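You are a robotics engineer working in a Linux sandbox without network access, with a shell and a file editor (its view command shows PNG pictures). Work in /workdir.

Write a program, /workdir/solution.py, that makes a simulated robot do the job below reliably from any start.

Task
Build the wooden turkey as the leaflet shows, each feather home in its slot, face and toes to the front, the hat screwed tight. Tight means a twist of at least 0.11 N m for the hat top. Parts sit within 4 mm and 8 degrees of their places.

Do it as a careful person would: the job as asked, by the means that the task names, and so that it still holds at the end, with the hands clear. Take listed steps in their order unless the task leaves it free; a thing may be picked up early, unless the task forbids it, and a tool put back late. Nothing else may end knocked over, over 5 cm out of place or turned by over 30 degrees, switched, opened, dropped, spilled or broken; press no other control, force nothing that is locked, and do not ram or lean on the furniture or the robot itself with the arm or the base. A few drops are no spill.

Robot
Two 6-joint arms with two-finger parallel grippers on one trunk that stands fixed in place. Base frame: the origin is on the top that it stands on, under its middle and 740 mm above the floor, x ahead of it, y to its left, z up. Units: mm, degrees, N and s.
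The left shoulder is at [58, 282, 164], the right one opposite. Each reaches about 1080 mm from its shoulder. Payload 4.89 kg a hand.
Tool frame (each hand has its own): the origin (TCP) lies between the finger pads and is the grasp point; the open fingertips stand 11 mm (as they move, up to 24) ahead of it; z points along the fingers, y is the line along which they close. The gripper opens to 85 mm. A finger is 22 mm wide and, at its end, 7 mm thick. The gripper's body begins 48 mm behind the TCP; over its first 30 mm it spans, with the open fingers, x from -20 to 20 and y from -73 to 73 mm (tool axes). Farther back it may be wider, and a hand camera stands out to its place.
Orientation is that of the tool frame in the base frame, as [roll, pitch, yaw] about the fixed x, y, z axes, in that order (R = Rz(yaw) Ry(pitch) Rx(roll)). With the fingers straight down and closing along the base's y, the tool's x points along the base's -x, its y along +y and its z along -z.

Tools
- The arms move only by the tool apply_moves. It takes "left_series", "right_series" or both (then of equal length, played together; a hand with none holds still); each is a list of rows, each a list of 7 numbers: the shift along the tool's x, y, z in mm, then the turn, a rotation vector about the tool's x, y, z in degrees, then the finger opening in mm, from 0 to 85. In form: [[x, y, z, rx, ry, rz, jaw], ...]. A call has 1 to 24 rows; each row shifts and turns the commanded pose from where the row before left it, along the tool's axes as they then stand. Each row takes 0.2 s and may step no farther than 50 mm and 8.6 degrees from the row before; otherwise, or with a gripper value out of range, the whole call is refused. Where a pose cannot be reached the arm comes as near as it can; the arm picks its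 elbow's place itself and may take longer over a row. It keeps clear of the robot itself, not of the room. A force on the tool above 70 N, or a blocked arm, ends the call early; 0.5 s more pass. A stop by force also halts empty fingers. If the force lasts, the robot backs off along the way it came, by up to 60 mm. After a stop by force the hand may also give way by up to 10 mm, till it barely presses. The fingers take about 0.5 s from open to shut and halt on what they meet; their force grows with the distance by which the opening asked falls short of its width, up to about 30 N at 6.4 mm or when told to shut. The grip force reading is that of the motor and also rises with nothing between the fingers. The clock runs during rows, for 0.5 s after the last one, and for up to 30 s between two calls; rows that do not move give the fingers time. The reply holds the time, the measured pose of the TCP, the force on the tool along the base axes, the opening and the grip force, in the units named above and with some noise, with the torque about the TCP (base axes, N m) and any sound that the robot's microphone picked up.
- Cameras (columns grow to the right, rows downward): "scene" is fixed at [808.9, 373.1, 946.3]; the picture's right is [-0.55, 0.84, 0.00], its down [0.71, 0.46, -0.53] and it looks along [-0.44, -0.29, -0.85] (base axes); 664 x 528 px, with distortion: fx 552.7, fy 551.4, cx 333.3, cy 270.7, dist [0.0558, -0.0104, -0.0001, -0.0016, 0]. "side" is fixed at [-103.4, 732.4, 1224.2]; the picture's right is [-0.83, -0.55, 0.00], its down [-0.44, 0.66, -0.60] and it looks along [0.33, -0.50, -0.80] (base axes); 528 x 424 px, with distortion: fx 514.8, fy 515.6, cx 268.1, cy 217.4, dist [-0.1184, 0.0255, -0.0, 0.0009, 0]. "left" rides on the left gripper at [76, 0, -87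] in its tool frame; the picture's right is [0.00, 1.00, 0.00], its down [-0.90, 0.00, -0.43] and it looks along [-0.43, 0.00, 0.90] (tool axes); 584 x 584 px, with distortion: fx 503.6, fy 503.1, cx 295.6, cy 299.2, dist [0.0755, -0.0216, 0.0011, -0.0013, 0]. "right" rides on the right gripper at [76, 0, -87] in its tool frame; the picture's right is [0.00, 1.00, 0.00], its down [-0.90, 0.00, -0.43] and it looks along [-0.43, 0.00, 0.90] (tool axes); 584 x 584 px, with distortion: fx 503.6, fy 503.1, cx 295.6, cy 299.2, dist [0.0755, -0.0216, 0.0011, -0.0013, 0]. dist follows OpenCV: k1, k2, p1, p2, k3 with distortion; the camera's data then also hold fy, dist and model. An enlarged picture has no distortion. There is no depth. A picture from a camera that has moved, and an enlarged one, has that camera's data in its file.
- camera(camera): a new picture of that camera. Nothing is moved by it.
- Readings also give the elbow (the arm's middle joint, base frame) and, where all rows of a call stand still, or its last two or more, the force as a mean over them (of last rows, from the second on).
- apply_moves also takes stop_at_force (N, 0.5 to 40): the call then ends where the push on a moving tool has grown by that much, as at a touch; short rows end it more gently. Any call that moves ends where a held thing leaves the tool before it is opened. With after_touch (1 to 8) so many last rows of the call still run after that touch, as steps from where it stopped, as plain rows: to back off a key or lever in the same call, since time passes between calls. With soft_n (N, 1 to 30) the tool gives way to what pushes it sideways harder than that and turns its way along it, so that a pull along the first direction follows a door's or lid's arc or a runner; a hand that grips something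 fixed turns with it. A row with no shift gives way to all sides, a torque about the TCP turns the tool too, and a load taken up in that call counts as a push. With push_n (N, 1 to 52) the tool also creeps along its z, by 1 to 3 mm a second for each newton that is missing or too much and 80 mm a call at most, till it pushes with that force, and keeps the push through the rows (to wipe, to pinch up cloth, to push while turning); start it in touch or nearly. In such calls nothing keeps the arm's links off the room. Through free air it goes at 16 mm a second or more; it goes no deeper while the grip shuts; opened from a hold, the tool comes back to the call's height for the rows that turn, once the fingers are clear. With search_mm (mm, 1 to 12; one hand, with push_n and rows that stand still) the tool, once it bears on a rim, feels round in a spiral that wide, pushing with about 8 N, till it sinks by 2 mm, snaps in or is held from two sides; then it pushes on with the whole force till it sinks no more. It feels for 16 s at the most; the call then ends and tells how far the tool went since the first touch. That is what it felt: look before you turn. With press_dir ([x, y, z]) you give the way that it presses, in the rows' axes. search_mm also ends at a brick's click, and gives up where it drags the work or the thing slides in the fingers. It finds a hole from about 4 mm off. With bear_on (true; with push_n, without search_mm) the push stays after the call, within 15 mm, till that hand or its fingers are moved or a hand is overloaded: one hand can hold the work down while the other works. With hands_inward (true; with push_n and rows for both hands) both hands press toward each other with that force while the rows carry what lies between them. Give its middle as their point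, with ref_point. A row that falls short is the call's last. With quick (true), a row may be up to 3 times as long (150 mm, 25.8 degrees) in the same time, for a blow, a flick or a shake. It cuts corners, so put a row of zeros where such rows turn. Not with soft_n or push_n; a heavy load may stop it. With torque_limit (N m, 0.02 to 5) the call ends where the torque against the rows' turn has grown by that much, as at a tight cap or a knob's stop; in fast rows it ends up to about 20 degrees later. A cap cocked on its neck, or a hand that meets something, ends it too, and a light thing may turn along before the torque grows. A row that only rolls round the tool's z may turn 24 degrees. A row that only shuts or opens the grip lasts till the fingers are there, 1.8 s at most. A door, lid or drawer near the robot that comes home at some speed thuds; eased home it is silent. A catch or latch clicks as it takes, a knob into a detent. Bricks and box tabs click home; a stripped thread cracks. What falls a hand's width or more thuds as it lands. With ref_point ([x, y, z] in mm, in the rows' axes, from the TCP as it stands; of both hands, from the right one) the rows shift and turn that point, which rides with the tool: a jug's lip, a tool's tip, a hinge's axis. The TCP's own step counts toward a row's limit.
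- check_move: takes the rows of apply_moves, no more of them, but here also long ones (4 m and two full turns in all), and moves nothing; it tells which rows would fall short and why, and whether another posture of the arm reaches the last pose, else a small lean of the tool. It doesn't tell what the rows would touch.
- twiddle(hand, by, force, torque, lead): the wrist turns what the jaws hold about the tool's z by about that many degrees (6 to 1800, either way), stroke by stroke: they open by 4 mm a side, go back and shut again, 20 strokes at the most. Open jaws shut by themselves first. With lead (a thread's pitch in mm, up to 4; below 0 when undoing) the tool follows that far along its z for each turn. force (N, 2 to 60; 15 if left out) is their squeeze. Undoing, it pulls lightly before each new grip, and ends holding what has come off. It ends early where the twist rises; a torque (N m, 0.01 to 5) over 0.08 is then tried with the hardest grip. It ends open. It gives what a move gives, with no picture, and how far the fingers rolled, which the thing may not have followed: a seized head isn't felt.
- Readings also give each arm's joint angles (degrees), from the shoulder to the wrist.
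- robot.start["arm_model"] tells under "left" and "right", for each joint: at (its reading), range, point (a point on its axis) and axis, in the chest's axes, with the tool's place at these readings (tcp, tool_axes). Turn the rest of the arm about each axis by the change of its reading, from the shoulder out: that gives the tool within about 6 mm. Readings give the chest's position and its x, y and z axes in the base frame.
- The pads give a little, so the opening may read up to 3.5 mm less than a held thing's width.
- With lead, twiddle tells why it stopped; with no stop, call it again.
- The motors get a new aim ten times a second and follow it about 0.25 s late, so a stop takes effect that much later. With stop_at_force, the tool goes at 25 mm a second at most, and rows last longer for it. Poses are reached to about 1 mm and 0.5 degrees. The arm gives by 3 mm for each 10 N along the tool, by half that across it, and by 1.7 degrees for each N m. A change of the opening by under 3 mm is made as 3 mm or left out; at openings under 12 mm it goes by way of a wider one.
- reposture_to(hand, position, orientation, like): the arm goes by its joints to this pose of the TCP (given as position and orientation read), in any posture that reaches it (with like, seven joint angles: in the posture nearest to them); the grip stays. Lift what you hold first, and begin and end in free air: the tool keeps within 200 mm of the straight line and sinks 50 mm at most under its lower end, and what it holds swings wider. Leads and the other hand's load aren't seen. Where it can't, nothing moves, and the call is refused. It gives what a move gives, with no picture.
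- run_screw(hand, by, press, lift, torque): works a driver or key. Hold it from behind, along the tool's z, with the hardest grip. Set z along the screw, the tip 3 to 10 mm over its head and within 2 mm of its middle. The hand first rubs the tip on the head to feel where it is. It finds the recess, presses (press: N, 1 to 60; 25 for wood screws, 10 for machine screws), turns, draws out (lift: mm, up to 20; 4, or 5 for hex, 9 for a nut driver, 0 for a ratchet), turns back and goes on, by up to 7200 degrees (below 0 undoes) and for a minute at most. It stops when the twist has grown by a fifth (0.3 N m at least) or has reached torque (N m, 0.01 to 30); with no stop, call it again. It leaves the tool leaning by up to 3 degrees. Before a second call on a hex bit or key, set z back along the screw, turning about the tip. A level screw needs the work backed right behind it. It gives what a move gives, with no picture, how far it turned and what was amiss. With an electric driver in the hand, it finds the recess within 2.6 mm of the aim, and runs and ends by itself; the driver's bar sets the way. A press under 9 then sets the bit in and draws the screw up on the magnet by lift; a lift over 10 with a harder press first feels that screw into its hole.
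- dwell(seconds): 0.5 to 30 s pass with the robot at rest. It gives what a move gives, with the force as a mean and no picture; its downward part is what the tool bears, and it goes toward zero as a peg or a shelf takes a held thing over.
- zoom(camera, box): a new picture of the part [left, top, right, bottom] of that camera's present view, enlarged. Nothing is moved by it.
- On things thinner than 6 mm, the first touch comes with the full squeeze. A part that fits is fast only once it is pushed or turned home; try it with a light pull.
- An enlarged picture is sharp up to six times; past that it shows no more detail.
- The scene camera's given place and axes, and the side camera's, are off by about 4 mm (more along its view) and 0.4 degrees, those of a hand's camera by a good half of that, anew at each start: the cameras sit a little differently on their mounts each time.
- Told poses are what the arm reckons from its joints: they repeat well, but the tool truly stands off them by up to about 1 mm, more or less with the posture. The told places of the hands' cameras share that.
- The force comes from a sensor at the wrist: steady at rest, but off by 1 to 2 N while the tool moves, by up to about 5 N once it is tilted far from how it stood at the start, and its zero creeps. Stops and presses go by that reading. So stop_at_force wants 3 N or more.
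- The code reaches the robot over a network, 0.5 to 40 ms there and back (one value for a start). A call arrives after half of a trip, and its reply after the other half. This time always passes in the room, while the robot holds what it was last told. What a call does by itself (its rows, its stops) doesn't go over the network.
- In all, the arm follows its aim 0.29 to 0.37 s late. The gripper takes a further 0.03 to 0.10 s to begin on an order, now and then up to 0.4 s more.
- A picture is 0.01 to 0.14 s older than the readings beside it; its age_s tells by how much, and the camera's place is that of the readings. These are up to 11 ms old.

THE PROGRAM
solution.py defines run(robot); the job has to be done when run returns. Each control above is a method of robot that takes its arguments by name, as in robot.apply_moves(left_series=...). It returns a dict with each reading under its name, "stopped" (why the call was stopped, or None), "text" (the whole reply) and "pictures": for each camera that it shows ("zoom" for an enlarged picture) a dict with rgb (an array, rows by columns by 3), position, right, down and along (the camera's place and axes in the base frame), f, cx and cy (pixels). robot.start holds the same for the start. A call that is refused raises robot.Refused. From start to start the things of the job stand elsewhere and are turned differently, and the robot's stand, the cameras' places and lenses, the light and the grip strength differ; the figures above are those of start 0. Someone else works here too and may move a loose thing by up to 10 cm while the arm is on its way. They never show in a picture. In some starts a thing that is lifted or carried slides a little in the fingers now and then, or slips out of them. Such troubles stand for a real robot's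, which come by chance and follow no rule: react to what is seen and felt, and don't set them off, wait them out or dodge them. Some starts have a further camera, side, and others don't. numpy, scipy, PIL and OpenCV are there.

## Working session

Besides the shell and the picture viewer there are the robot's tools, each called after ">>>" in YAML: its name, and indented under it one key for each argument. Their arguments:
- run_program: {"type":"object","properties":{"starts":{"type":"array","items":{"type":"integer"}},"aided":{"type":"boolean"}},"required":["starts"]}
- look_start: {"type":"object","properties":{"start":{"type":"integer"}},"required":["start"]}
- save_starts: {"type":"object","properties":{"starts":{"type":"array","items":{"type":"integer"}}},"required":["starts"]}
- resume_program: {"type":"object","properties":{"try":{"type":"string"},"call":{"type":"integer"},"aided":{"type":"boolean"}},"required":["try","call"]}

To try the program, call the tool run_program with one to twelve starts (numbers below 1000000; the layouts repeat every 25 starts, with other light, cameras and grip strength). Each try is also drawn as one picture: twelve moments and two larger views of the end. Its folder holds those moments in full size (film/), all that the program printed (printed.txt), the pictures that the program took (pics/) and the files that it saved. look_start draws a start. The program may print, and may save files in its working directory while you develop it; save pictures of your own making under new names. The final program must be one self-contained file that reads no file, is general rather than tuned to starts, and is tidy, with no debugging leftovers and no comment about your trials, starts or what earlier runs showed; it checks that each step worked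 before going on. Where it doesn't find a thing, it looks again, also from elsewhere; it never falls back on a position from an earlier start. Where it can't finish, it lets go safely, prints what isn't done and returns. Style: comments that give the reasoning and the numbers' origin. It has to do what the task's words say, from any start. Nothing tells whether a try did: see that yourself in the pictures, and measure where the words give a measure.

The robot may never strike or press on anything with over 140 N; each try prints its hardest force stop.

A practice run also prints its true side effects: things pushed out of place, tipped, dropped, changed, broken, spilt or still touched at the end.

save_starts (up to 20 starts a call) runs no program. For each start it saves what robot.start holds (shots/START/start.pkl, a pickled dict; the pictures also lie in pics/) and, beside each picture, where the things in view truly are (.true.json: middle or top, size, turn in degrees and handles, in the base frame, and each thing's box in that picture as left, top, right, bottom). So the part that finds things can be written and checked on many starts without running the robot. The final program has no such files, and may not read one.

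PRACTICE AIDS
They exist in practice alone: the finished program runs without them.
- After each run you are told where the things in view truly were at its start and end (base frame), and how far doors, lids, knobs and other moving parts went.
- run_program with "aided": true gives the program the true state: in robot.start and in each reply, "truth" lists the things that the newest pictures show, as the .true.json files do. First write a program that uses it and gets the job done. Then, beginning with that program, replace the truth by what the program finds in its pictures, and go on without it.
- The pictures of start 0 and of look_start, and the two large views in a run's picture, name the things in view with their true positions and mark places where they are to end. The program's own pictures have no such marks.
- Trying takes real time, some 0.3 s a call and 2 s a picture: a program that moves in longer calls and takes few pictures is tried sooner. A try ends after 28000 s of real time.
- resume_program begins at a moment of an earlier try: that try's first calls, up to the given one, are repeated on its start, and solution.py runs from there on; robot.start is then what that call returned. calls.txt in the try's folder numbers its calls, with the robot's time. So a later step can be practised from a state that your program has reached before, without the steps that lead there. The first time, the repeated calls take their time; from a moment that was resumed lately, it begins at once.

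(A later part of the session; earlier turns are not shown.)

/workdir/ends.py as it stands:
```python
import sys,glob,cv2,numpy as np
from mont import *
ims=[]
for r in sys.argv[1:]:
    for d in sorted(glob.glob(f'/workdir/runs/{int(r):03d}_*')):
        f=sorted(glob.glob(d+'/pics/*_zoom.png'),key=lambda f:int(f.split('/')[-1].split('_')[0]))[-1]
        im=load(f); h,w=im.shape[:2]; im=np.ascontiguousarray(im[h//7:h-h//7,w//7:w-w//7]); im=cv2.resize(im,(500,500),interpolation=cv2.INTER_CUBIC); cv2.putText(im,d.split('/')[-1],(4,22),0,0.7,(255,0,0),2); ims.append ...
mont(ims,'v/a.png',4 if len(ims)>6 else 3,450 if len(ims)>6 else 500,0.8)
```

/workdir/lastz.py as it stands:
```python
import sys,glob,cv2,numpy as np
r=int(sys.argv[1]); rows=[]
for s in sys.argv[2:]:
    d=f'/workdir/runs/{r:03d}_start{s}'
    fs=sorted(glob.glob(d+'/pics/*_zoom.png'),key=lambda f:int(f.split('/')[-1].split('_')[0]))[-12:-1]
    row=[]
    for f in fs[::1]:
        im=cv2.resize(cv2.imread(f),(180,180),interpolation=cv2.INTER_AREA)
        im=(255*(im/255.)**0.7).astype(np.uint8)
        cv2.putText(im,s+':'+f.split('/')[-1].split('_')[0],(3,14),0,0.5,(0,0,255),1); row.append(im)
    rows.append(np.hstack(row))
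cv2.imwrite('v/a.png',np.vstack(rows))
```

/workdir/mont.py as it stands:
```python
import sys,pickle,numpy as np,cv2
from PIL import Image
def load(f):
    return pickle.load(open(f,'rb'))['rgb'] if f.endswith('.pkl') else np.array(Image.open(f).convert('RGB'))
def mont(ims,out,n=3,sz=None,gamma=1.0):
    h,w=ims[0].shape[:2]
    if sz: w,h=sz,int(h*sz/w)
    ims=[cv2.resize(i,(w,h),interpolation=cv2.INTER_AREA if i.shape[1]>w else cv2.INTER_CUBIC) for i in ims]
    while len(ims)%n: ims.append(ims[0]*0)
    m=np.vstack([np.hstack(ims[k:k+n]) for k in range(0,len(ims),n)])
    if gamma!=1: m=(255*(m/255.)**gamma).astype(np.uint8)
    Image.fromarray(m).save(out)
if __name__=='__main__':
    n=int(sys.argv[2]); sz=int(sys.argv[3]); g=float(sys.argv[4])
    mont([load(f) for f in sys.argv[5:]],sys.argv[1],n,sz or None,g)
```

>>> run_program:
  starts: [64,65,67,68,69,71,72,73,77,81,84,85]

```text
start 64: the program ran to its end; ended at 807 s after 487 calls; force stops 0; side effects: none; picture: runs/066_start64/film.png
truly, at the start (base frame, mm): turkey stand middle [285.0, 45.0, 81.0], turned -85.0 degrees; red feather middle [321.0, 262.0, 75.0], turned -108.0 degrees; orange feather middle [372.0, 422.0, 75.0], turned -108.0 degrees; yellow feather middle [407.0, 323.0, 75.0], turned -108.0 degrees; green feather middle [338.0, 315.0, 75.0], turned -108.0 degrees; yellow feather middle [390.0, 269.0, 75.0], turned -108.0 degrees; orange feather middle [355.0, 369.0, 75.0], turned -108.0 degrees; red feather middle [424.0, 376.0, 75.0], turned -108.0 degrees; purple feather middle [423.0, -226.0, 51.0], turned -82.0 degrees; cream feather middle [356.0, -211.0, 51.0], turned -82.0 degrees; blue feather middle [417.0, -179.0, 51.0], turned -82.0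 degrees; blue feather middle [350.0, -163.0, 51.0], turned -82.0 degrees; cream feather middle [429.0, -274.0, 51.0], turned -82.0 degrees; purple feather middle [363.0, -259.0, 51.0], turned -82.0 degrees; orange feet middle [508.0, 62.0, 5.0], turned -69.0 degrees; turkey body middle [125.0, -111.0, 28.0], turned -174.0 degrees
truly, at the end (base frame, mm): turkey stand middle [283.0, 46.0, 81.0], turned -86.0 degrees; red feather middle [353.0, -44.0, 87.0], turned 94.0 degrees; orange feather middle [352.0, -19.0, 113.0], turned -86.0 degrees; yellow feather middle [350.0, 13.0, 129.0], turned -86.0 degrees; green feather middle [346.0, 50.0, 136.0], turned -86.0 degrees; yellow feather middle [343.0, 88.0, 129.0], turned -86.0 degrees; orange feather middle [342.0, 120.0, 113.0], turned -86.0 degrees; red feather middle [339.0, 145.0, 87.0], turned -86.0 degrees; purple feather middle [305.0, 113.0, 84.0], turned -86.0 degrees; cream feather middle [307.0, 90.0, 102.0], turned -86.0 degrees; blue feather middle [311.0, 32.0, 111.0], turned -86.0 degrees; blue feather middle [309.0, 63.0, 111.0], turned -86.0 degrees; cream feather middle [313.0, 5.0, 102.0], turned -86.0 degrees; purple feather middle [315.0, -18.0, 84.0], turned -86.0 degrees; orange feet middle [227.0, 42.0, 25.0], turned -86.0 degrees; turkey body middle [240.0, 42.0, 58.0], turned -173.0 degrees
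Trying again: the long orange feather did not go in.
Trying again: the long green feather did not go in.
Trying again: the short cream feather did not go in.
The turkey is built and its hat is tight.

start 65: the program ran to its end; ended at 1009 s after 517 calls; force stops 0; side effects: none; picture: runs/066_start65/film.png
truly, at the start (base frame, mm): turkey stand middle [240.0, 102.0, 81.0], turned -92.0 degrees; red feather middle [278.0, 351.0, 75.0], turned -114.0 degrees; orange feather middle [348.0, 504.0, 75.0], turned -114.0 degrees; yellow feather middle [371.0, 401.0, 75.0], turned -114.0 degrees; green feather middle [301.0, 402.0, 75.0], turned -114.0 degrees; yellow feather middle [348.0, 350.0, 75.0], turned -114.0 degrees; orange feather middle [325.0, 453.0, 75.0], turned -114.0 degrees; red feather middle [394.0, 452.0, 75.0], turned -114.0 degrees; purple feather middle [383.0, -178.0, 51.0], turned -89.0 degrees; cream feather middle [318.0, -156.0, 51.0], turned -89.0 degrees; blue feather middle [382.0, -130.0, 51.0], turned -89.0 degrees; blue feather middle [317.0, -108.0, 51.0], turned -89.0 degrees; cream feather middle [384.0, -226.0, 51.0], turned -89.0 degrees; purple feather middle [320.0, -204.0, 51.0], turned -89.0 degrees; orange feet middle [449.0, 50.0, 5.0], turned 162.0 degrees; turkey body middle [105.0, -203.0, 28.0], turned -62.0 degrees
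truly, at the end (base frame, mm): turkey stand middle [241.0, 100.0, 81.0], turned -101.0 degrees; red feather middle [284.0, -5.0, 87.0], turned 79.0 degrees; orange feather middle [290.0, 19.0, 113.0], turned 79.0 degrees; yellow feather middle [295.0, 51.0, 129.0], turned 79.0 degrees; green feather middle [303.0, 88.0, 136.0], turned -101.0 degrees; yellow feather middle [310.0, 124.0, 129.0], turned -101.0 degrees; orange feather middle [317.0, 155.0, 113.0], turned -101.0 degrees; red feather middle [322.0, 180.0, 87.0], turned -101.0 degrees; purple feather middle [280.0, 159.0, 84.0], turned -101.0 degrees; cream feather middle [276.0, 136.0, 102.0], turned -101.0 degrees; blue feather middle [265.0, 79.0, 111.0], turned -101.0 degrees; blue feather middle [271.0, 109.0, 111.0], turned -101.0 degrees; cream feather middle [259.0, 53.0, 102.0], turned -101.0 degrees; purple feather middle [255.0, 30.0, 84.0], turned -101.0 degrees; orange feet middle [185.0, 111.0, 25.0], turned -101.0 degrees; turkey body middle [199.0, 108.0, 58.0], turned -11.0 degrees
Trying again: the right arm did not get through: stopped in row 5 (right hand): the held thing left the tool; the commanded pose is now the measured one.
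Trying again: the left arm did not get through: stopped in row 6 (left hand): the held thing left the tool; the commanded pose is now the measured one.
The turkey is built and its hat is tight.

start 67: the program ran to its end; ended at 961 s after 550 calls; force stops 0; side effects: none; picture: runs/066_start67/film.png
truly, at the start (base frame, mm): turkey stand middle [270.0, -41.0, 81.0], turned -91.0 degrees; red feather middle [358.0, 144.0, 75.0], turned -109.0 degrees; orange feather middle [413.0, 303.0, 75.0], turned -109.0 degrees; yellow feather middle [446.0, 202.0, 75.0], turned -109.0 degrees; green feather middle [376.0, 197.0, 75.0], turned -109.0 degrees; yellow feather middle [428.0, 149.0, 75.0], turned -109.0 degrees; orange feather middle [395.0, 250.0, 75.0], turned -109.0 degrees; red feather middle [464.0, 255.0, 75.0], turned -109.0 degrees; purple feather middle [444.0, -276.0, 51.0], turned -74.0 degrees; cream feather middle [376.0, -270.0, 51.0], turned -74.0 degrees; blue feather middle [431.0, -229.0, 51.0], turned -74.0 degrees; blue feather middle [363.0, -224.0, 51.0], turned -74.0 degrees; cream feather middle [458.0, -322.0, 51.0], turned -74.0 degrees; purple feather middle [389.0, -316.0, 51.0], turned -74.0 degrees; orange feet middle [242.0, -479.0, 5.0], turned 174.0 degrees; turkey body middle [107.0, -241.0, 28.0], turned -148.0 degrees
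truly, at the end (base frame, mm): turkey stand middle [267.0, -41.0, 81.0], turned -91.0 degrees; red feather middle [331.0, 53.0, 87.0], turned -91.0 degrees; orange feather middle [330.0, -111.0, 113.0], turned -91.0 degrees; yellow feather middle [331.0, -79.0, 129.0], turned -91.0 degrees; green feather middle [330.0, -42.0, 136.0], turned -91.0 degrees; yellow feather middle [331.0, -4.0, 129.0], turned -91.0 degrees; orange feather middle [331.0, 28.0, 113.0], turned -91.0 degrees; red feather middle [329.0, -136.0, 87.0], turned 89.0 degrees; purple feather middle [294.0, -107.0, 84.0], turned 89.0 degrees; cream feather middle [295.0, 2.0, 102.0], turned -91.0 degrees; blue feather middle [294.0, -56.0, 111.0], turned -91.0 degrees; blue feather middle [295.0, -26.0, 111.0], turned -91.0 degrees; cream feather middle [294.0, -84.0, 102.0], turned -91.0 degrees; purple feather middle [295.0, 25.0, 84.0], turned 89.0 degrees; orange feet middle [211.0, -39.0, 25.0], turned -93.0 degrees; turkey body middle [224.0, -40.0, 58.0], turned -91.0 degrees
Trying again: the long yellow feather did not go in.
Trying again: the short purple feather did not go in.
Trying again: the right arm did not get through: stopped in row 18 (right hand): the held thing left the tool; the commanded pose is now the measured one.
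Trying again: the right arm did not get through: stopped in row 5 (right hand): the held thing left the tool; the commanded pose is now the measured one.
Trying again: the body has been moved.
The turkey is built and its hat is tight.

start 68: the program ran to its end; ended at 832 s after 490 calls; force stops 0; side effects: none; picture: runs/066_start68/film.png
truly, at the start (base frame, mm): turkey stand middle [368.0, 14.0, 81.0], turned 4.0 degrees; red feather middle [338.0, 161.0, 75.0], turned -90.0 degrees; orange feather middle [338.0, 329.0, 75.0], turned -90.0 degrees; yellow feather middle [402.0, 245.0, 75.0], turned -90.0 degrees; green feather middle [338.0, 217.0, 75.0], turned -90.0 degrees; yellow feather middle [402.0, 189.0, 75.0], turned -90.0 degrees; orange feather middle [338.0, 273.0, 75.0], turned -90.0 degrees; red feather middle [402.0, 301.0, 75.0], turned -90.0 degrees; purple feather middle [382.0, -306.0, 51.0], turned -100.0 degrees; cream feather middle [323.0, -272.0, 51.0], turned -100.0 degrees; blue feather middle [390.0, -259.0, 51.0], turned -100.0 degrees; blue feather middle [331.0, -225.0, 51.0], turned -100.0 degrees; cream feather middle [374.0, -354.0, 51.0], turned -100.0 degrees; purple feather middle [315.0, -319.0, 51.0], turned -100.0 degrees; orange feet middle [92.0, -116.0, 5.0], turned 162.0 degrees; turkey body middle [167.0, -302.0, 28.0], turned -128.0 degrees
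truly, at the end (base frame, mm): turkey stand middle [367.0, 13.0, 81.0], turned 5.0 degrees; red feather middle [267.0, 66.0, 87.0], turned 5.0 degrees; orange feather middle [430.0, 82.0, 113.0], turned -175.0 degrees; yellow feather middle [398.0, 79.0, 129.0], turned -175.0 degrees; green feather middle [361.0, 76.0, 136.0], turned -175.0 degrees; yellow feather middle [324.0, 72.0, 129.0], turned -175.0 degrees; orange feather middle [292.0, 69.0, 113.0], turned 5.0 degrees; red feather middle [455.0, 84.0, 87.0], turned -175.0 degrees; purple feather middle [299.0, 33.0, 84.0], turned 5.0 degrees; cream feather middle [322.0, 36.0, 102.0], turned -175.0 degrees; blue feather middle [349.0, 39.0, 111.0], turned 5.0 degrees; blue feather middle [380.0, 41.0, 111.0], turned 5.0 degrees; cream feather middle [407.0, 44.0, 102.0], turned 5.0 degrees; purple feather middle [430.0, 46.0, 84.0], turned 5.0 degrees; orange feet middle [372.0, -43.0, 25.0], turned 5.0 degrees; turkey body middle [371.0, -30.0, 58.0], turned -84.0 degrees
Trying again: the long red feather did not go in.
Trying again: the long yellow feather did not go in.
Trying again: the short purple feather did not go in.
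The turkey is built and its hat is tight.

start 69: the program ran to its end; ended at 918 s after 520 calls; force stops 0; side effects: none; picture: runs/066_start69/film.png
truly, at the start (base frame, mm): turkey stand middle [403.0, -1.0, 81.0], turned -85.0 degrees; red feather middle [337.0, 176.0, 75.0], turned -105.0 degrees; orange feather middle [380.0, 339.0, 75.0], turned -105.0 degrees; yellow feather middle [420.0, 241.0, 75.0], turned -105.0 degrees; green feather middle [351.0, 230.0, 75.0], turned -105.0 degrees; yellow feather middle [406.0, 187.0, 75.0], turned -105.0 degrees; orange feather middle [366.0, 285.0, 75.0], turned -105.0 degrees; red feather middle [435.0, 295.0, 75.0], turned -105.0 degrees; purple feather middle [355.0, -310.0, 51.0], turned -96.0 degrees; cream feather middle [294.0, -279.0, 51.0], turned -96.0 degrees; blue feather middle [360.0, -262.0, 51.0], turned -96.0 degrees; blue feather middle [299.0, -232.0, 51.0], turned -96.0 degrees; cream feather middle [350.0, -358.0, 51.0], turned -96.0 degrees; purple feather middle [289.0, -327.0, 51.0], turned -96.0 degrees; orange feet middle [199.0, -25.0, 5.0], turned 17.0 degrees; turkey body middle [115.0, -139.0, 28.0], turned -137.0 degrees
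truly, at the end (base frame, mm): turkey stand middle [402.0, -2.0, 81.0], turned -85.0 degrees; red feather middle [474.0, -90.0, 87.0], turned -85.0 degrees; orange feather middle [473.0, -65.0, 113.0], turned -85.0 degrees; yellow feather middle [468.0, -33.0, 129.0], turned -85.0 degrees; green feather middle [465.0, 4.0, 136.0], turned -85.0 degrees; yellow feather middle [462.0, 42.0, 129.0], turned -85.0 degrees; orange feather middle [460.0, 73.0, 113.0], turned -85.0 degrees; red feather middle [456.0, 98.0, 87.0], turned -85.0 degrees; purple feather middle [423.0, 66.0, 84.0], turned -85.0 degrees; cream feather middle [425.0, 43.0, 102.0], turned -85.0 degrees; blue feather middle [430.0, -14.0, 111.0], turned -85.0 degrees; blue feather middle [427.0, 16.0, 111.0], turned 95.0 degrees; cream feather middle [433.0, -42.0, 102.0], turned 95.0 degrees; purple feather middle [436.0, -65.0, 84.0], turned -85.0 degrees; orange feet middle [346.0, -7.0, 25.0], turned -85.0 degrees; turkey body middle [360.0, -5.0, 58.0], turned 95.0 degrees
Trying again: the long red feather did not go in.
Trying again: the short cream feather did not go in.
Trying again: the short blue feather did not go in.
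Trying again: the short blue feather did not go in.
Trying again: the short blue feather did not go in.
The turkey is built and its hat is tight.

start 71: the program ran to its end; ended at 868 s after 478 calls; force stops 0; side effects: none; picture: runs/066_start71/film.png
truly, at the start (base frame, mm): turkey stand middle [353.0, 134.0, 81.0], turned 179.0 degrees; red feather middle [381.0, 269.0, 75.0], turned -85.0 degrees; orange feather middle [366.0, 436.0, 75.0], turned -85.0 degrees; yellow feather middle [437.0, 358.0, 75.0], turned -85.0 degrees; green feather middle [376.0, 325.0, 75.0], turned -85.0 degrees; yellow feather middle [442.0, 302.0, 75.0], turned -85.0 degrees; orange feather middle [371.0, 381.0, 75.0], turned -85.0 degrees; red feather middle [432.0, 414.0, 75.0], turned -85.0 degrees; purple feather middle [347.0, -186.0, 51.0], turned -103.0 degrees; cream feather middle [290.0, -147.0, 51.0], turned -103.0 degrees; blue feather middle [358.0, -139.0, 51.0], turned -103.0 degrees; blue feather middle [301.0, -101.0, 51.0], turned -103.0 degrees; cream feather middle [336.0, -232.0, 51.0], turned -103.0 degrees; purple feather middle [279.0, -194.0, 51.0], turned -103.0 degrees; orange feet middle [71.0, -149.0, 5.0], turned 166.0 degrees; turkey body middle [191.0, 87.0, 28.0], turned -99.0 degrees
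truly, at the end (base frame, mm): turkey stand middle [396.0, 140.0, 81.0], turned 173.0 degrees; red feather middle [294.0, 91.0, 87.0], turned -7.0 degrees; orange feather middle [319.0, 87.0, 113.0], turned 173.0 degrees; yellow feather middle [351.0, 83.0, 129.0], turned 173.0 degrees; green feather middle [388.0, 78.0, 136.0], turned 173.0 degrees; yellow feather middle [425.0, 73.0, 129.0], turned 173.0 degrees; orange feather middle [456.0, 69.0, 113.0], turned 173.0 degrees; red feather middle [481.0, 66.0, 87.0], turned 173.0 degrees; purple feather middle [457.0, 105.0, 84.0], turned -7.0 degrees; cream feather middle [434.0, 108.0, 102.0], turned -7.0 degrees; blue feather middle [377.0, 116.0, 111.0], turned -7.0 degrees; blue feather middle [407.0, 112.0, 111.0], turned -7.0 degrees; cream feather middle [350.0, 119.0, 102.0], turned -7.0 degrees; purple feather middle [327.0, 122.0, 84.0], turned -7.0 degrees; orange feet middle [403.0, 196.0, 25.0], turned 173.0 degrees; turkey body middle [401.0, 183.0, 58.0], turned -96.0 degrees
Trying again: the stand has been moved.
The turkey is built and its hat is tight.

start 72: the program ran to its end; ended at 911 s after 549 calls; force stops 0; side effects: none; picture: runs/066_start72/film.png
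truly, at the start (base frame, mm): turkey stand middle [305.0, 92.0, 81.0], turned -89.0 degrees; red feather middle [287.0, 314.0, 75.0], turned -100.0 degrees; orange feather middle [317.0, 479.0, 75.0], turned -100.0 degrees; yellow feather middle [365.0, 385.0, 75.0], turned -100.0 degrees; green feather middle [297.0, 369.0, 75.0], turned -100.0 degrees; yellow feather middle [355.0, 330.0, 75.0], turned -100.0 degrees; orange feather middle [307.0, 424.0, 75.0], turned -100.0 degrees; red feather middle [375.0, 441.0, 75.0], turned -100.0 degrees; purple feather middle [379.0, -153.0, 51.0], turned -99.0 degrees; cream feather middle [319.0, -119.0, 51.0], turned -99.0 degrees; blue feather middle [386.0, -105.0, 51.0], turned -99.0 degrees; blue feather middle [327.0, -72.0, 51.0], turned -99.0 degrees; cream feather middle [371.0, -200.0, 51.0], turned -99.0 degrees; purple feather middle [312.0, -166.0, 51.0], turned -99.0 degrees; orange feet middle [334.0, -379.0, 5.0], turned -82.0 degrees; turkey body middle [161.0, -55.0, 28.0], turned 1.0 degrees
truly, at the end (base frame, mm): turkey stand middle [303.0, 91.0, 81.0], turned -88.0 degrees; red feather middle [368.0, -2.0, 87.0], turned 92.0 degrees; orange feather middle [368.0, 23.0, 113.0], turned 92.0 degrees; yellow feather middle [367.0, 55.0, 129.0], turned -88.0 degrees; green feather middle [366.0, 93.0, 136.0], turned -88.0 degrees; yellow feather middle [365.0, 130.0, 129.0], turned 92.0 degrees; orange feather middle [365.0, 162.0, 113.0], turned -88.0 degrees; red feather middle [364.0, 187.0, 87.0], turned -88.0 degrees; purple feather middle [329.0, 157.0, 84.0], turned 92.0 degrees; cream feather middle [329.0, 134.0, 102.0], turned -88.0 degrees; blue feather middle [330.0, 107.0, 111.0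], turned -88.0 degrees; blue feather middle [331.0, 76.0, 111.0], turned -88.0 degrees; cream feather middle [332.0, 49.0, 102.0], turned -88.0 degrees; purple feather middle [332.0, 26.0, 84.0], turned -88.0 degrees; orange feet middle [247.0, 89.0, 25.0], turned -89.0 degrees; turkey body middle [260.0, 90.0, 58.0], turned 1.0 degrees
Trying again: the long red feather did not go in.
Trying again: the long red feather did not go in.
Trying again: the long orange feather did not go in.
Trying again: the long orange feather did not go in.
Trying again: the long yellow feather did not go in.
Trying again: the long green feather did not go in.
Trying again: the short purple feather did not go in.
The turkey is built and its hat is tight.

start 73: the program ran to its end; ended at 789 s after 459 calls; force stops 0; side effects: none; picture: runs/066_start73/film.png
truly, at the start (base frame, mm): turkey stand middle [301.0, 56.0, 81.0], turned -69.0 degrees; red feather middle [244.0, 292.0, 75.0], turned -111.0 degrees; orange feather middle [305.0, 448.0, 75.0], turned -111.0 degrees; yellow feather middle [334.0, 347.0, 75.0], turned -111.0 degrees; green feather middle [265.0, 344.0, 75.0], turned -111.0 degrees; yellow feather middle [314.0, 295.0, 75.0], turned -111.0 degrees; orange feather middle [285.0, 396.0, 75.0], turned -111.0 degrees; red feather middle [355.0, 399.0, 75.0], turned -111.0 degrees; purple feather middle [322.0, -195.0, 51.0], turned -90.0 degrees; cream feather middle [258.0, -171.0, 51.0], turned -90.0 degrees; blue feather middle [323.0, -147.0, 51.0], turned -90.0 degrees; blue feather middle [259.0, -123.0, 51.0], turned -90.0 degrees; cream feather middle [322.0, -243.0, 51.0], turned -90.0 degrees; purple feather middle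 [258.0, -219.0, 51.0], turned -90.0 degrees; orange feet middle [493.0, 103.0, 5.0], turned 124.0 degrees; turkey body middle [112.0, -197.0, 28.0], turned -47.0 degrees
truly, at the end (base frame, mm): turkey stand middle [293.0, 53.0, 81.0], turned -69.0 degrees; red feather middle [385.0, -12.0, 87.0], turned 111.0 degrees; orange feather middle [376.0, 11.0, 113.0], turned 111.0 degrees; yellow feather middle [365.0, 41.0, 129.0], turned -69.0 degrees; green feather middle [351.0, 76.0, 136.0], turned -69.0 degrees; yellow feather middle [338.0, 111.0, 129.0], turned -69.0 degrees; orange feather middle [327.0, 141.0, 113.0], turned -69.0 degrees; red feather middle [318.0, 164.0, 87.0], turned -69.0 degrees; purple feather middle [294.0, 125.0, 84.0], turned -69.0 degrees; cream feather middle [333.0, 23.0, 102.0], turned -69.0 degrees; blue feather middle [312.0, 77.0, 111.0], turned -69.0 degrees; blue feather middle [323.0, 49.0, 111.0], turned -69.0 degrees; cream feather middle [303.0, 103.0, 102.0], turned -69.0 degrees; purple feather middle [341.0, 2.0, 84.0], turned -69.0 degrees; orange feet middle [240.0, 33.0, 25.0], turned -69.0 degrees; turkey body middle [253.0, 38.0, 58.0], turned 20.0 degrees
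The turkey is built and its hat is tight.

start 77: the program ran to its end; ended at 816 s after 480 calls; force stops 0; side effects: none; picture: runs/066_start77/film.png
truly, at the start (base frame, mm): turkey stand middle [368.0, -88.0, 81.0], turned 12.0 degrees; red feather middle [310.0, 103.0, 75.0], turned -73.0 degrees; orange feather middle [262.0, 264.0, 75.0], turned -73.0 degrees; yellow feather middle [348.0, 202.0, 75.0], turned -73.0 degrees; green feather middle [294.0, 157.0, 75.0], turned -73.0 degrees; yellow feather middle [364.0, 149.0, 75.0], turned -73.0 degrees; orange feather middle [278.0, 211.0, 75.0], turned -73.0 degrees; red feather middle [332.0, 256.0, 75.0], turned -73.0 degrees; purple feather middle [402.0, -397.0, 51.0], turned -90.0 degrees; cream feather middle [338.0, -373.0, 51.0], turned -90.0 degrees; blue feather middle [402.0, -349.0, 51.0], turned -90.0 degrees; blue feather middle [338.0, -325.0, 51.0], turned -90.0 degrees; cream feather middle [402.0, -445.0, 51.0], turned -90.0 degrees; purple feather middle [338.0, -421.0, 51.0], turned -90.0 degrees; orange feet middle [161.0, -72.0, 5.0], turned 155.0 degrees; turkey body middle [250.0, -430.0, 28.0], turned -121.0 degrees
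truly, at the end (base frame, mm): turkey stand middle [365.0, -75.0, 81.0], turned 11.0 degrees; red feather middle [261.0, -31.0, 87.0], turned 11.0 degrees; orange feather middle [422.0, 0.0, 113.0], turned -169.0 degrees; yellow feather middle [390.0, -6.0, 129.0], turned -169.0 degrees; green feather middle [354.0, -13.0, 136.0], turned -169.0 degrees; yellow feather middle [317.0, -20.0, 129.0], turned -169.0 degrees; orange feather middle [286.0, -26.0, 113.0], turned 11.0 degrees; red feather middle [447.0, 4.0, 87.0], turned -169.0 degrees; purple feather middle [296.0, -61.0, 84.0], turned 11.0 degrees; cream feather middle [319.0, -57.0, 102.0], turned -169.0 degrees; blue feather middle [345.0, -51.0, 111.0], turned 11.0 degrees; blue feather middle [376.0, -46.0, 111.0], turned 11.0 degrees; cream feather middle [402.0, -41.0, 102.0], turned 11.0 degrees; purple feather middle [425.0, -36.0, 84.0], turned 11.0 degrees; orange feet middle [376.0, -131.0, 25.0], turned 11.0 degrees; turkey body middle [374.0, -118.0, 58.0], turned -80.0 degrees
Trying again: the long orange feather did not go in.
The turkey is built and its hat is tight.

start 81: the program ran to its end; ended at 789 s after 468 calls; force stops 0; side effects: none; picture: runs/066_start81/film.png
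truly, at the start (base frame, mm): turkey stand middle [367.0, -1.0, 81.0], turned 96.0 degrees; red feather middle [331.0, 165.0, 75.0], turned -95.0 degrees; orange feather middle [347.0, 332.0, 75.0], turned -95.0 degrees; yellow feather middle [403.0, 242.0, 75.0], turned -95.0 degrees; green feather middle [337.0, 221.0, 75.0], turned -95.0 degrees; yellow feather middle [398.0, 187.0, 75.0], turned -95.0 degrees; orange feather middle [342.0, 276.0, 75.0], turned -95.0 degrees; red feather middle [408.0, 298.0, 75.0], turned -95.0 degrees; purple feather middle [332.0, -238.0, 51.0], turned -74.0 degrees; cream feather middle [264.0, -232.0, 51.0], turned -74.0 degrees; blue feather middle [319.0, -192.0, 51.0], turned -74.0 degrees; blue feather middle [251.0, -186.0, 51.0], turned -74.0 degrees; cream feather middle [345.0, -284.0, 51.0], turned -74.0 degrees; purple feather middle [277.0, -279.0, 51.0], turned -74.0 degrees; orange feet middle [142.0, 27.0, 5.0], turned -120.0 degrees; turkey body middle [36.0, -200.0, 28.0], turned -126.0 degrees
truly, at the end (base frame, mm): turkey stand middle [363.0, -2.0, 81.0], turned 95.0 degrees; red feather middle [310.0, -102.0, 87.0], turned -85.0 degrees; orange feather middle [294.0, 61.0, 113.0], turned -85.0 degrees; yellow feather middle [297.0, 30.0, 129.0], turned -85.0 degrees; green feather middle [300.0, -8.0, 136.0], turned -84.0 degrees; yellow feather middle [304.0, -45.0, 129.0], turned -85.0 degrees; orange feather middle [306.0, -77.0, 113.0], turned -85.0 degrees; red feather middle [293.0, 87.0, 87.0], turned -85.0 degrees; purple feather middle [342.0, -70.0, 84.0], turned -85.0 degrees; cream feather middle [341.0, -47.0, 102.0], turned -85.0 degrees; blue feather middle [338.0, -20.0, 111.0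], turned -85.0 degrees; blue feather middle [335.0, 11.0, 111.0], turned -85.0 degrees; cream feather middle [333.0, 38.0, 102.0], turned -85.0 degrees; purple feather middle [331.0, 61.0, 84.0], turned -85.0 degrees; orange feet middle [420.0, 4.0, 25.0], turned 96.0 degrees; turkey body middle [406.0, 2.0, 58.0], turned -85.0 degrees
Trying again: the long orange feather did not go in.
The turkey is built and its hat is tight.

start 84: the program ran to its end; ended at 1091 s after 543 calls; force stops 0; side effects: none; picture: runs/066_start84/film.png
truly, at the start (base frame, mm): turkey stand middle [267.0, 78.0, 81.0], turned -85.0 degrees; red feather middle [419.0, 232.0, 75.0], turned -86.0 degrees; orange feather middle [409.0, 400.0, 75.0], turned -86.0 degrees; yellow feather middle [478.0, 320.0, 75.0], turned -86.0 degrees; green feather middle [416.0, 288.0, 75.0], turned -86.0 degrees; yellow feather middle [482.0, 264.0, 75.0], turned -86.0 degrees; orange feather middle [412.0, 344.0, 75.0], turned -86.0 degrees; red feather middle [474.0, 376.0, 75.0], turned -86.0 degrees; purple feather middle [378.0, -244.0, 51.0], turned -96.0 degrees; cream feather middle [317.0, -214.0, 51.0], turned -96.0 degrees; blue feather middle [383.0, -196.0, 51.0], turned -96.0 degrees; blue feather middle [322.0, -166.0, 51.0], turned -96.0 degrees; cream feather middle [373.0, -292.0, 51.0], turned -96.0 degrees; purple feather middle [312.0, -261.0, 51.0], turned -96.0 degrees; orange feet middle [439.0, 4.0, 5.0], turned 92.0 degrees; turkey body middle [209.0, -167.0, 28.0], turned -95.0 degrees
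truly, at the end (base frame, mm): turkey stand middle [251.0, 63.0, 81.0], turned -85.0 degrees; red feather middle [305.0, 163.0, 87.0], turned -85.0 degrees; orange feather middle [321.0, -1.0, 113.0], turned -85.0 degrees; yellow feather middle [317.0, 31.0, 129.0], turned 95.0 degrees; green feather middle [314.0, 68.0, 136.0], turned -85.0 degrees; yellow feather middle [311.0, 106.0, 129.0], turned -85.0 degrees; orange feather middle [308.0, 137.0, 113.0], turned -85.0 degrees; red feather middle [323.0, -26.0, 87.0], turned 95.0 degrees; purple feather middle [272.0, 131.0, 84.0], turned -85.0 degrees; cream feather middle [274.0, 108.0, 102.0], turned -85.0 degrees; blue feather middle [279.0, 50.0, 111.0], turned -85.0 degrees; blue feather middle [277.0, 80.0, 111.0], turned -85.0 degrees; cream feather middle [282.0, 23.0, 102.0], turned -85.0 degrees; purple feather middle [284.0, 0.0, 84.0], turned -85.0 degrees; orange feet middle [195.0, 58.0, 25.0], turned -86.0 degrees; turkey body middle [208.0, 58.0, 58.0], turned 4.0 degrees
Trying again: the long yellow feather did not go in.
Trying again: the left arm did not get through: stopped in row 4 (left hand): the held thing left the tool; the commanded pose is now the measured one.
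Trying again: the head has been moved.
Trying again: the head has shifted in the fingers.
The turkey is built and its hat is tight.

start 85: the program ran to its end; ended at 852 s after 487 calls; force stops 0; side effects: none; picture: runs/066_start85/film.png
truly, at the start (base frame, mm): turkey stand middle [290.0, -30.0, 81.0], turned -90.0 degrees; red feather middle [334.0, 164.0, 75.0], turned -111.0 degrees; orange feather middle [394.0, 321.0, 75.0], turned -111.0 degrees; yellow feather middle [424.0, 219.0, 75.0], turned -111.0 degrees; green feather middle [354.0, 216.0, 75.0], turned -111.0 degrees; yellow feather middle [403.0, 167.0, 75.0], turned -111.0 degrees; orange feather middle [374.0, 268.0, 75.0], turned -111.0 degrees; red feather middle [444.0, 271.0, 75.0], turned -111.0 degrees; purple feather middle [403.0, -282.0, 51.0], turned -78.0 degrees; cream feather middle [336.0, -272.0, 51.0], turned -78.0 degrees; blue feather middle [394.0, -235.0, 51.0], turned -78.0 degrees; blue feather middle [326.0, -225.0, 51.0], turned -78.0 degrees; cream feather middle [413.0, -329.0, 51.0], turned -78.0 degrees; purple feather middle [346.0, -319.0, 51.0], turned -78.0 degrees; orange feet middle [277.0, -454.0, 5.0], turned -89.0 degrees; turkey body middle [493.0, -24.0, 28.0], turned -10.0 degrees
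truly, at the end (base frame, mm): turkey stand middle [287.0, -29.0, 81.0], turned -91.0 degrees; red feather middle [352.0, 64.0, 87.0], turned 89.0 degrees; orange feather middle [350.0, -100.0, 113.0], turned 89.0 degrees; yellow feather middle [351.0, -68.0, 129.0], turned -91.0 degrees; green feather middle [350.0, -30.0, 136.0], turned -92.0 degrees; yellow feather middle [352.0, 7.0, 129.0], turned -91.0 degrees; orange feather middle [353.0, 39.0, 113.0], turned -91.0 degrees; red feather middle [348.0, -125.0, 87.0], turned 89.0 degrees; purple feather middle [316.0, 36.0, 84.0], turned -91.0 degrees; cream feather middle [315.0, 13.0, 102.0], turned 89.0 degrees; blue feather middle [314.0, -45.0, 111.0], turned -91.0 degrees; blue feather middle [314.0, -14.0, 111.0], turned -91.0 degrees; cream feather middle [313.0, -72.0, 102.0], turned -91.0 degrees; purple feather middle [313.0, -95.0, 84.0], turned -91.0 degrees; orange feet middle [231.0, -27.0, 25.0], turned -92.0 degrees; turkey body middle [244.0, -28.0, 58.0], turned -1.0 degrees
Trying again: the long orange feather did not go in.
Trying again: the short cream feather did not go in.
The turkey is built and its hat is tight.
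```

```bash
cd /workdir && python3 ends.py 66 && cp v/a.png v/b.png && python3 lastz.py 66 64 65 67 68 69 71 72 73 77 81 84 85; sed -n 1,110p runs/066_start71/calls.txt | cut -c1-60 | paste - - - ; ls runs/066_start71/pics | head -50 | paste -sd' '
```

```text
1 1.6 s apply_moves	2 3.3 s apply_moves	3 5.3 s apply_moves
4 5.3 s camera	5 7.3 s apply_moves	6 7.3 s camera
7 10.1 s apply_moves	8 10.1 s camera	9 12.9 s apply_moves
10 12.9 s camera	11 14.7 s apply_moves	12 14.7 s camera
13 16.9 s apply_moves	14 16.9 s camera	15 18.9 s apply_moves
16 18.9 s camera	17 21.7 s apply_moves	18 21.7 s camera
19 24.5 s apply_moves	20 24.5 s camera	21 26.3 s apply_moves
22 26.3 s camera	23 45.8 s apply_moves	24 45.8 s camera
25 45.9 s zoom	26 54.8 s apply_moves	27 54.8 s camera
28 54.9 s zoom	29 70.8 s apply_moves	30 70.9 s camera
31 72.7 s apply_moves	32 74.8 s apply_moves	33 74.8 s camera
34 76.0 s apply_moves	35 76.0 s camera	36 80.8 s apply_moves
37 82.6 s apply_moves	38 86.4 s apply_moves	39 88.5 s apply_moves
40 90.6 s apply_moves	41 94.8 s apply_moves	42 99.3 s apply_moves
43 99.4 s camera	44 99.4 s zoom	45 103.3 s apply_moves
46 108.5 s apply_moves	47 108.5 s camera	48 110.3 s apply_moves
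49 110.3 s camera	50 113.4 s apply_moves	51 114.9 s apply_moves
52 116.8 s apply_moves	53 121.9 s apply_moves	54 121.9 s camera
55 122.0 s zoom	56 123.4 s apply_moves	57 123.4 s camera
58 123.5 s zoom	59 124.7 s apply_moves	60 127.3 s apply_moves
61 128.4 s apply_moves	62 130.2 s apply_moves	63 130.2 s camera
64 130.3 s zoom	65 134.2 s apply_moves	66 134.3 s camera
67 136.1 s apply_moves	68 136.1 s camera	69 138.4 s apply_moves
70 139.6 s apply_moves	71 141.5 s apply_moves	72 144.4 s apply_moves
73 148.2 s apply_moves	74 148.2 s camera	75 148.4 s zoom
76 149.8 s apply_moves	77 149.8 s camera	78 150.0 s zoom
79 151.1 s apply_moves	80 153.6 s apply_moves	81 154.8 s apply_moves
82 155.9 s apply_moves	83 157.6 s apply_moves	84 157.6 s camera
85 157.8 s zoom	86 162.8 s apply_moves	87 162.9 s camera
88 164.4 s apply_moves	89 164.5 s camera	90 166.8 s apply_moves
91 167.9 s apply_moves	92 170.1 s apply_moves	93 174.4 s apply_moves
94 174.4 s camera	95 174.6 s zoom	96 176.1 s apply_moves
97 176.1 s camera	98 176.3 s zoom	99 177.4 s apply_moves
100 179.9 s apply_moves	101 181.1 s apply_moves	102 182.8 s apply_moves
103 182.8 s camera	104 183.0 s zoom	105 186.9 s apply_moves
106 190.5 s apply_moves	107 190.5 s camera	108 192.3 s apply_moves
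109 192.3 s camera	110 194.7 s apply_moves	
000_left.json 000_left.png 000_right.json 000_right.png 000_scene.json 000_scene.png 000_side.json 000_side.png 005_left.json 005_left.png 007_left.json 007_left.png 009_left.json 009_left.png 012_left.json 012_left.png 014_left.json 014_left.png 016_right.json 016_right.png 019_right.json 019_right.png 021_right.json 021_right.png 024_right.json 024_right.png 026_right.json 026_right.png 029_right.json 029_right.png 030_zoom.json 030_zoom.png 033_left.json 033_left.png 034_zoom.json 034_zoom.png 037_right.json 037_right.png 040_right.json 040_right.png 043_right.json 043_right.png 054_left.json 054_left.png 055_zoom.json 055_zoom.png 059_right.json 059_right.png 062_right.json 062_right.png
```

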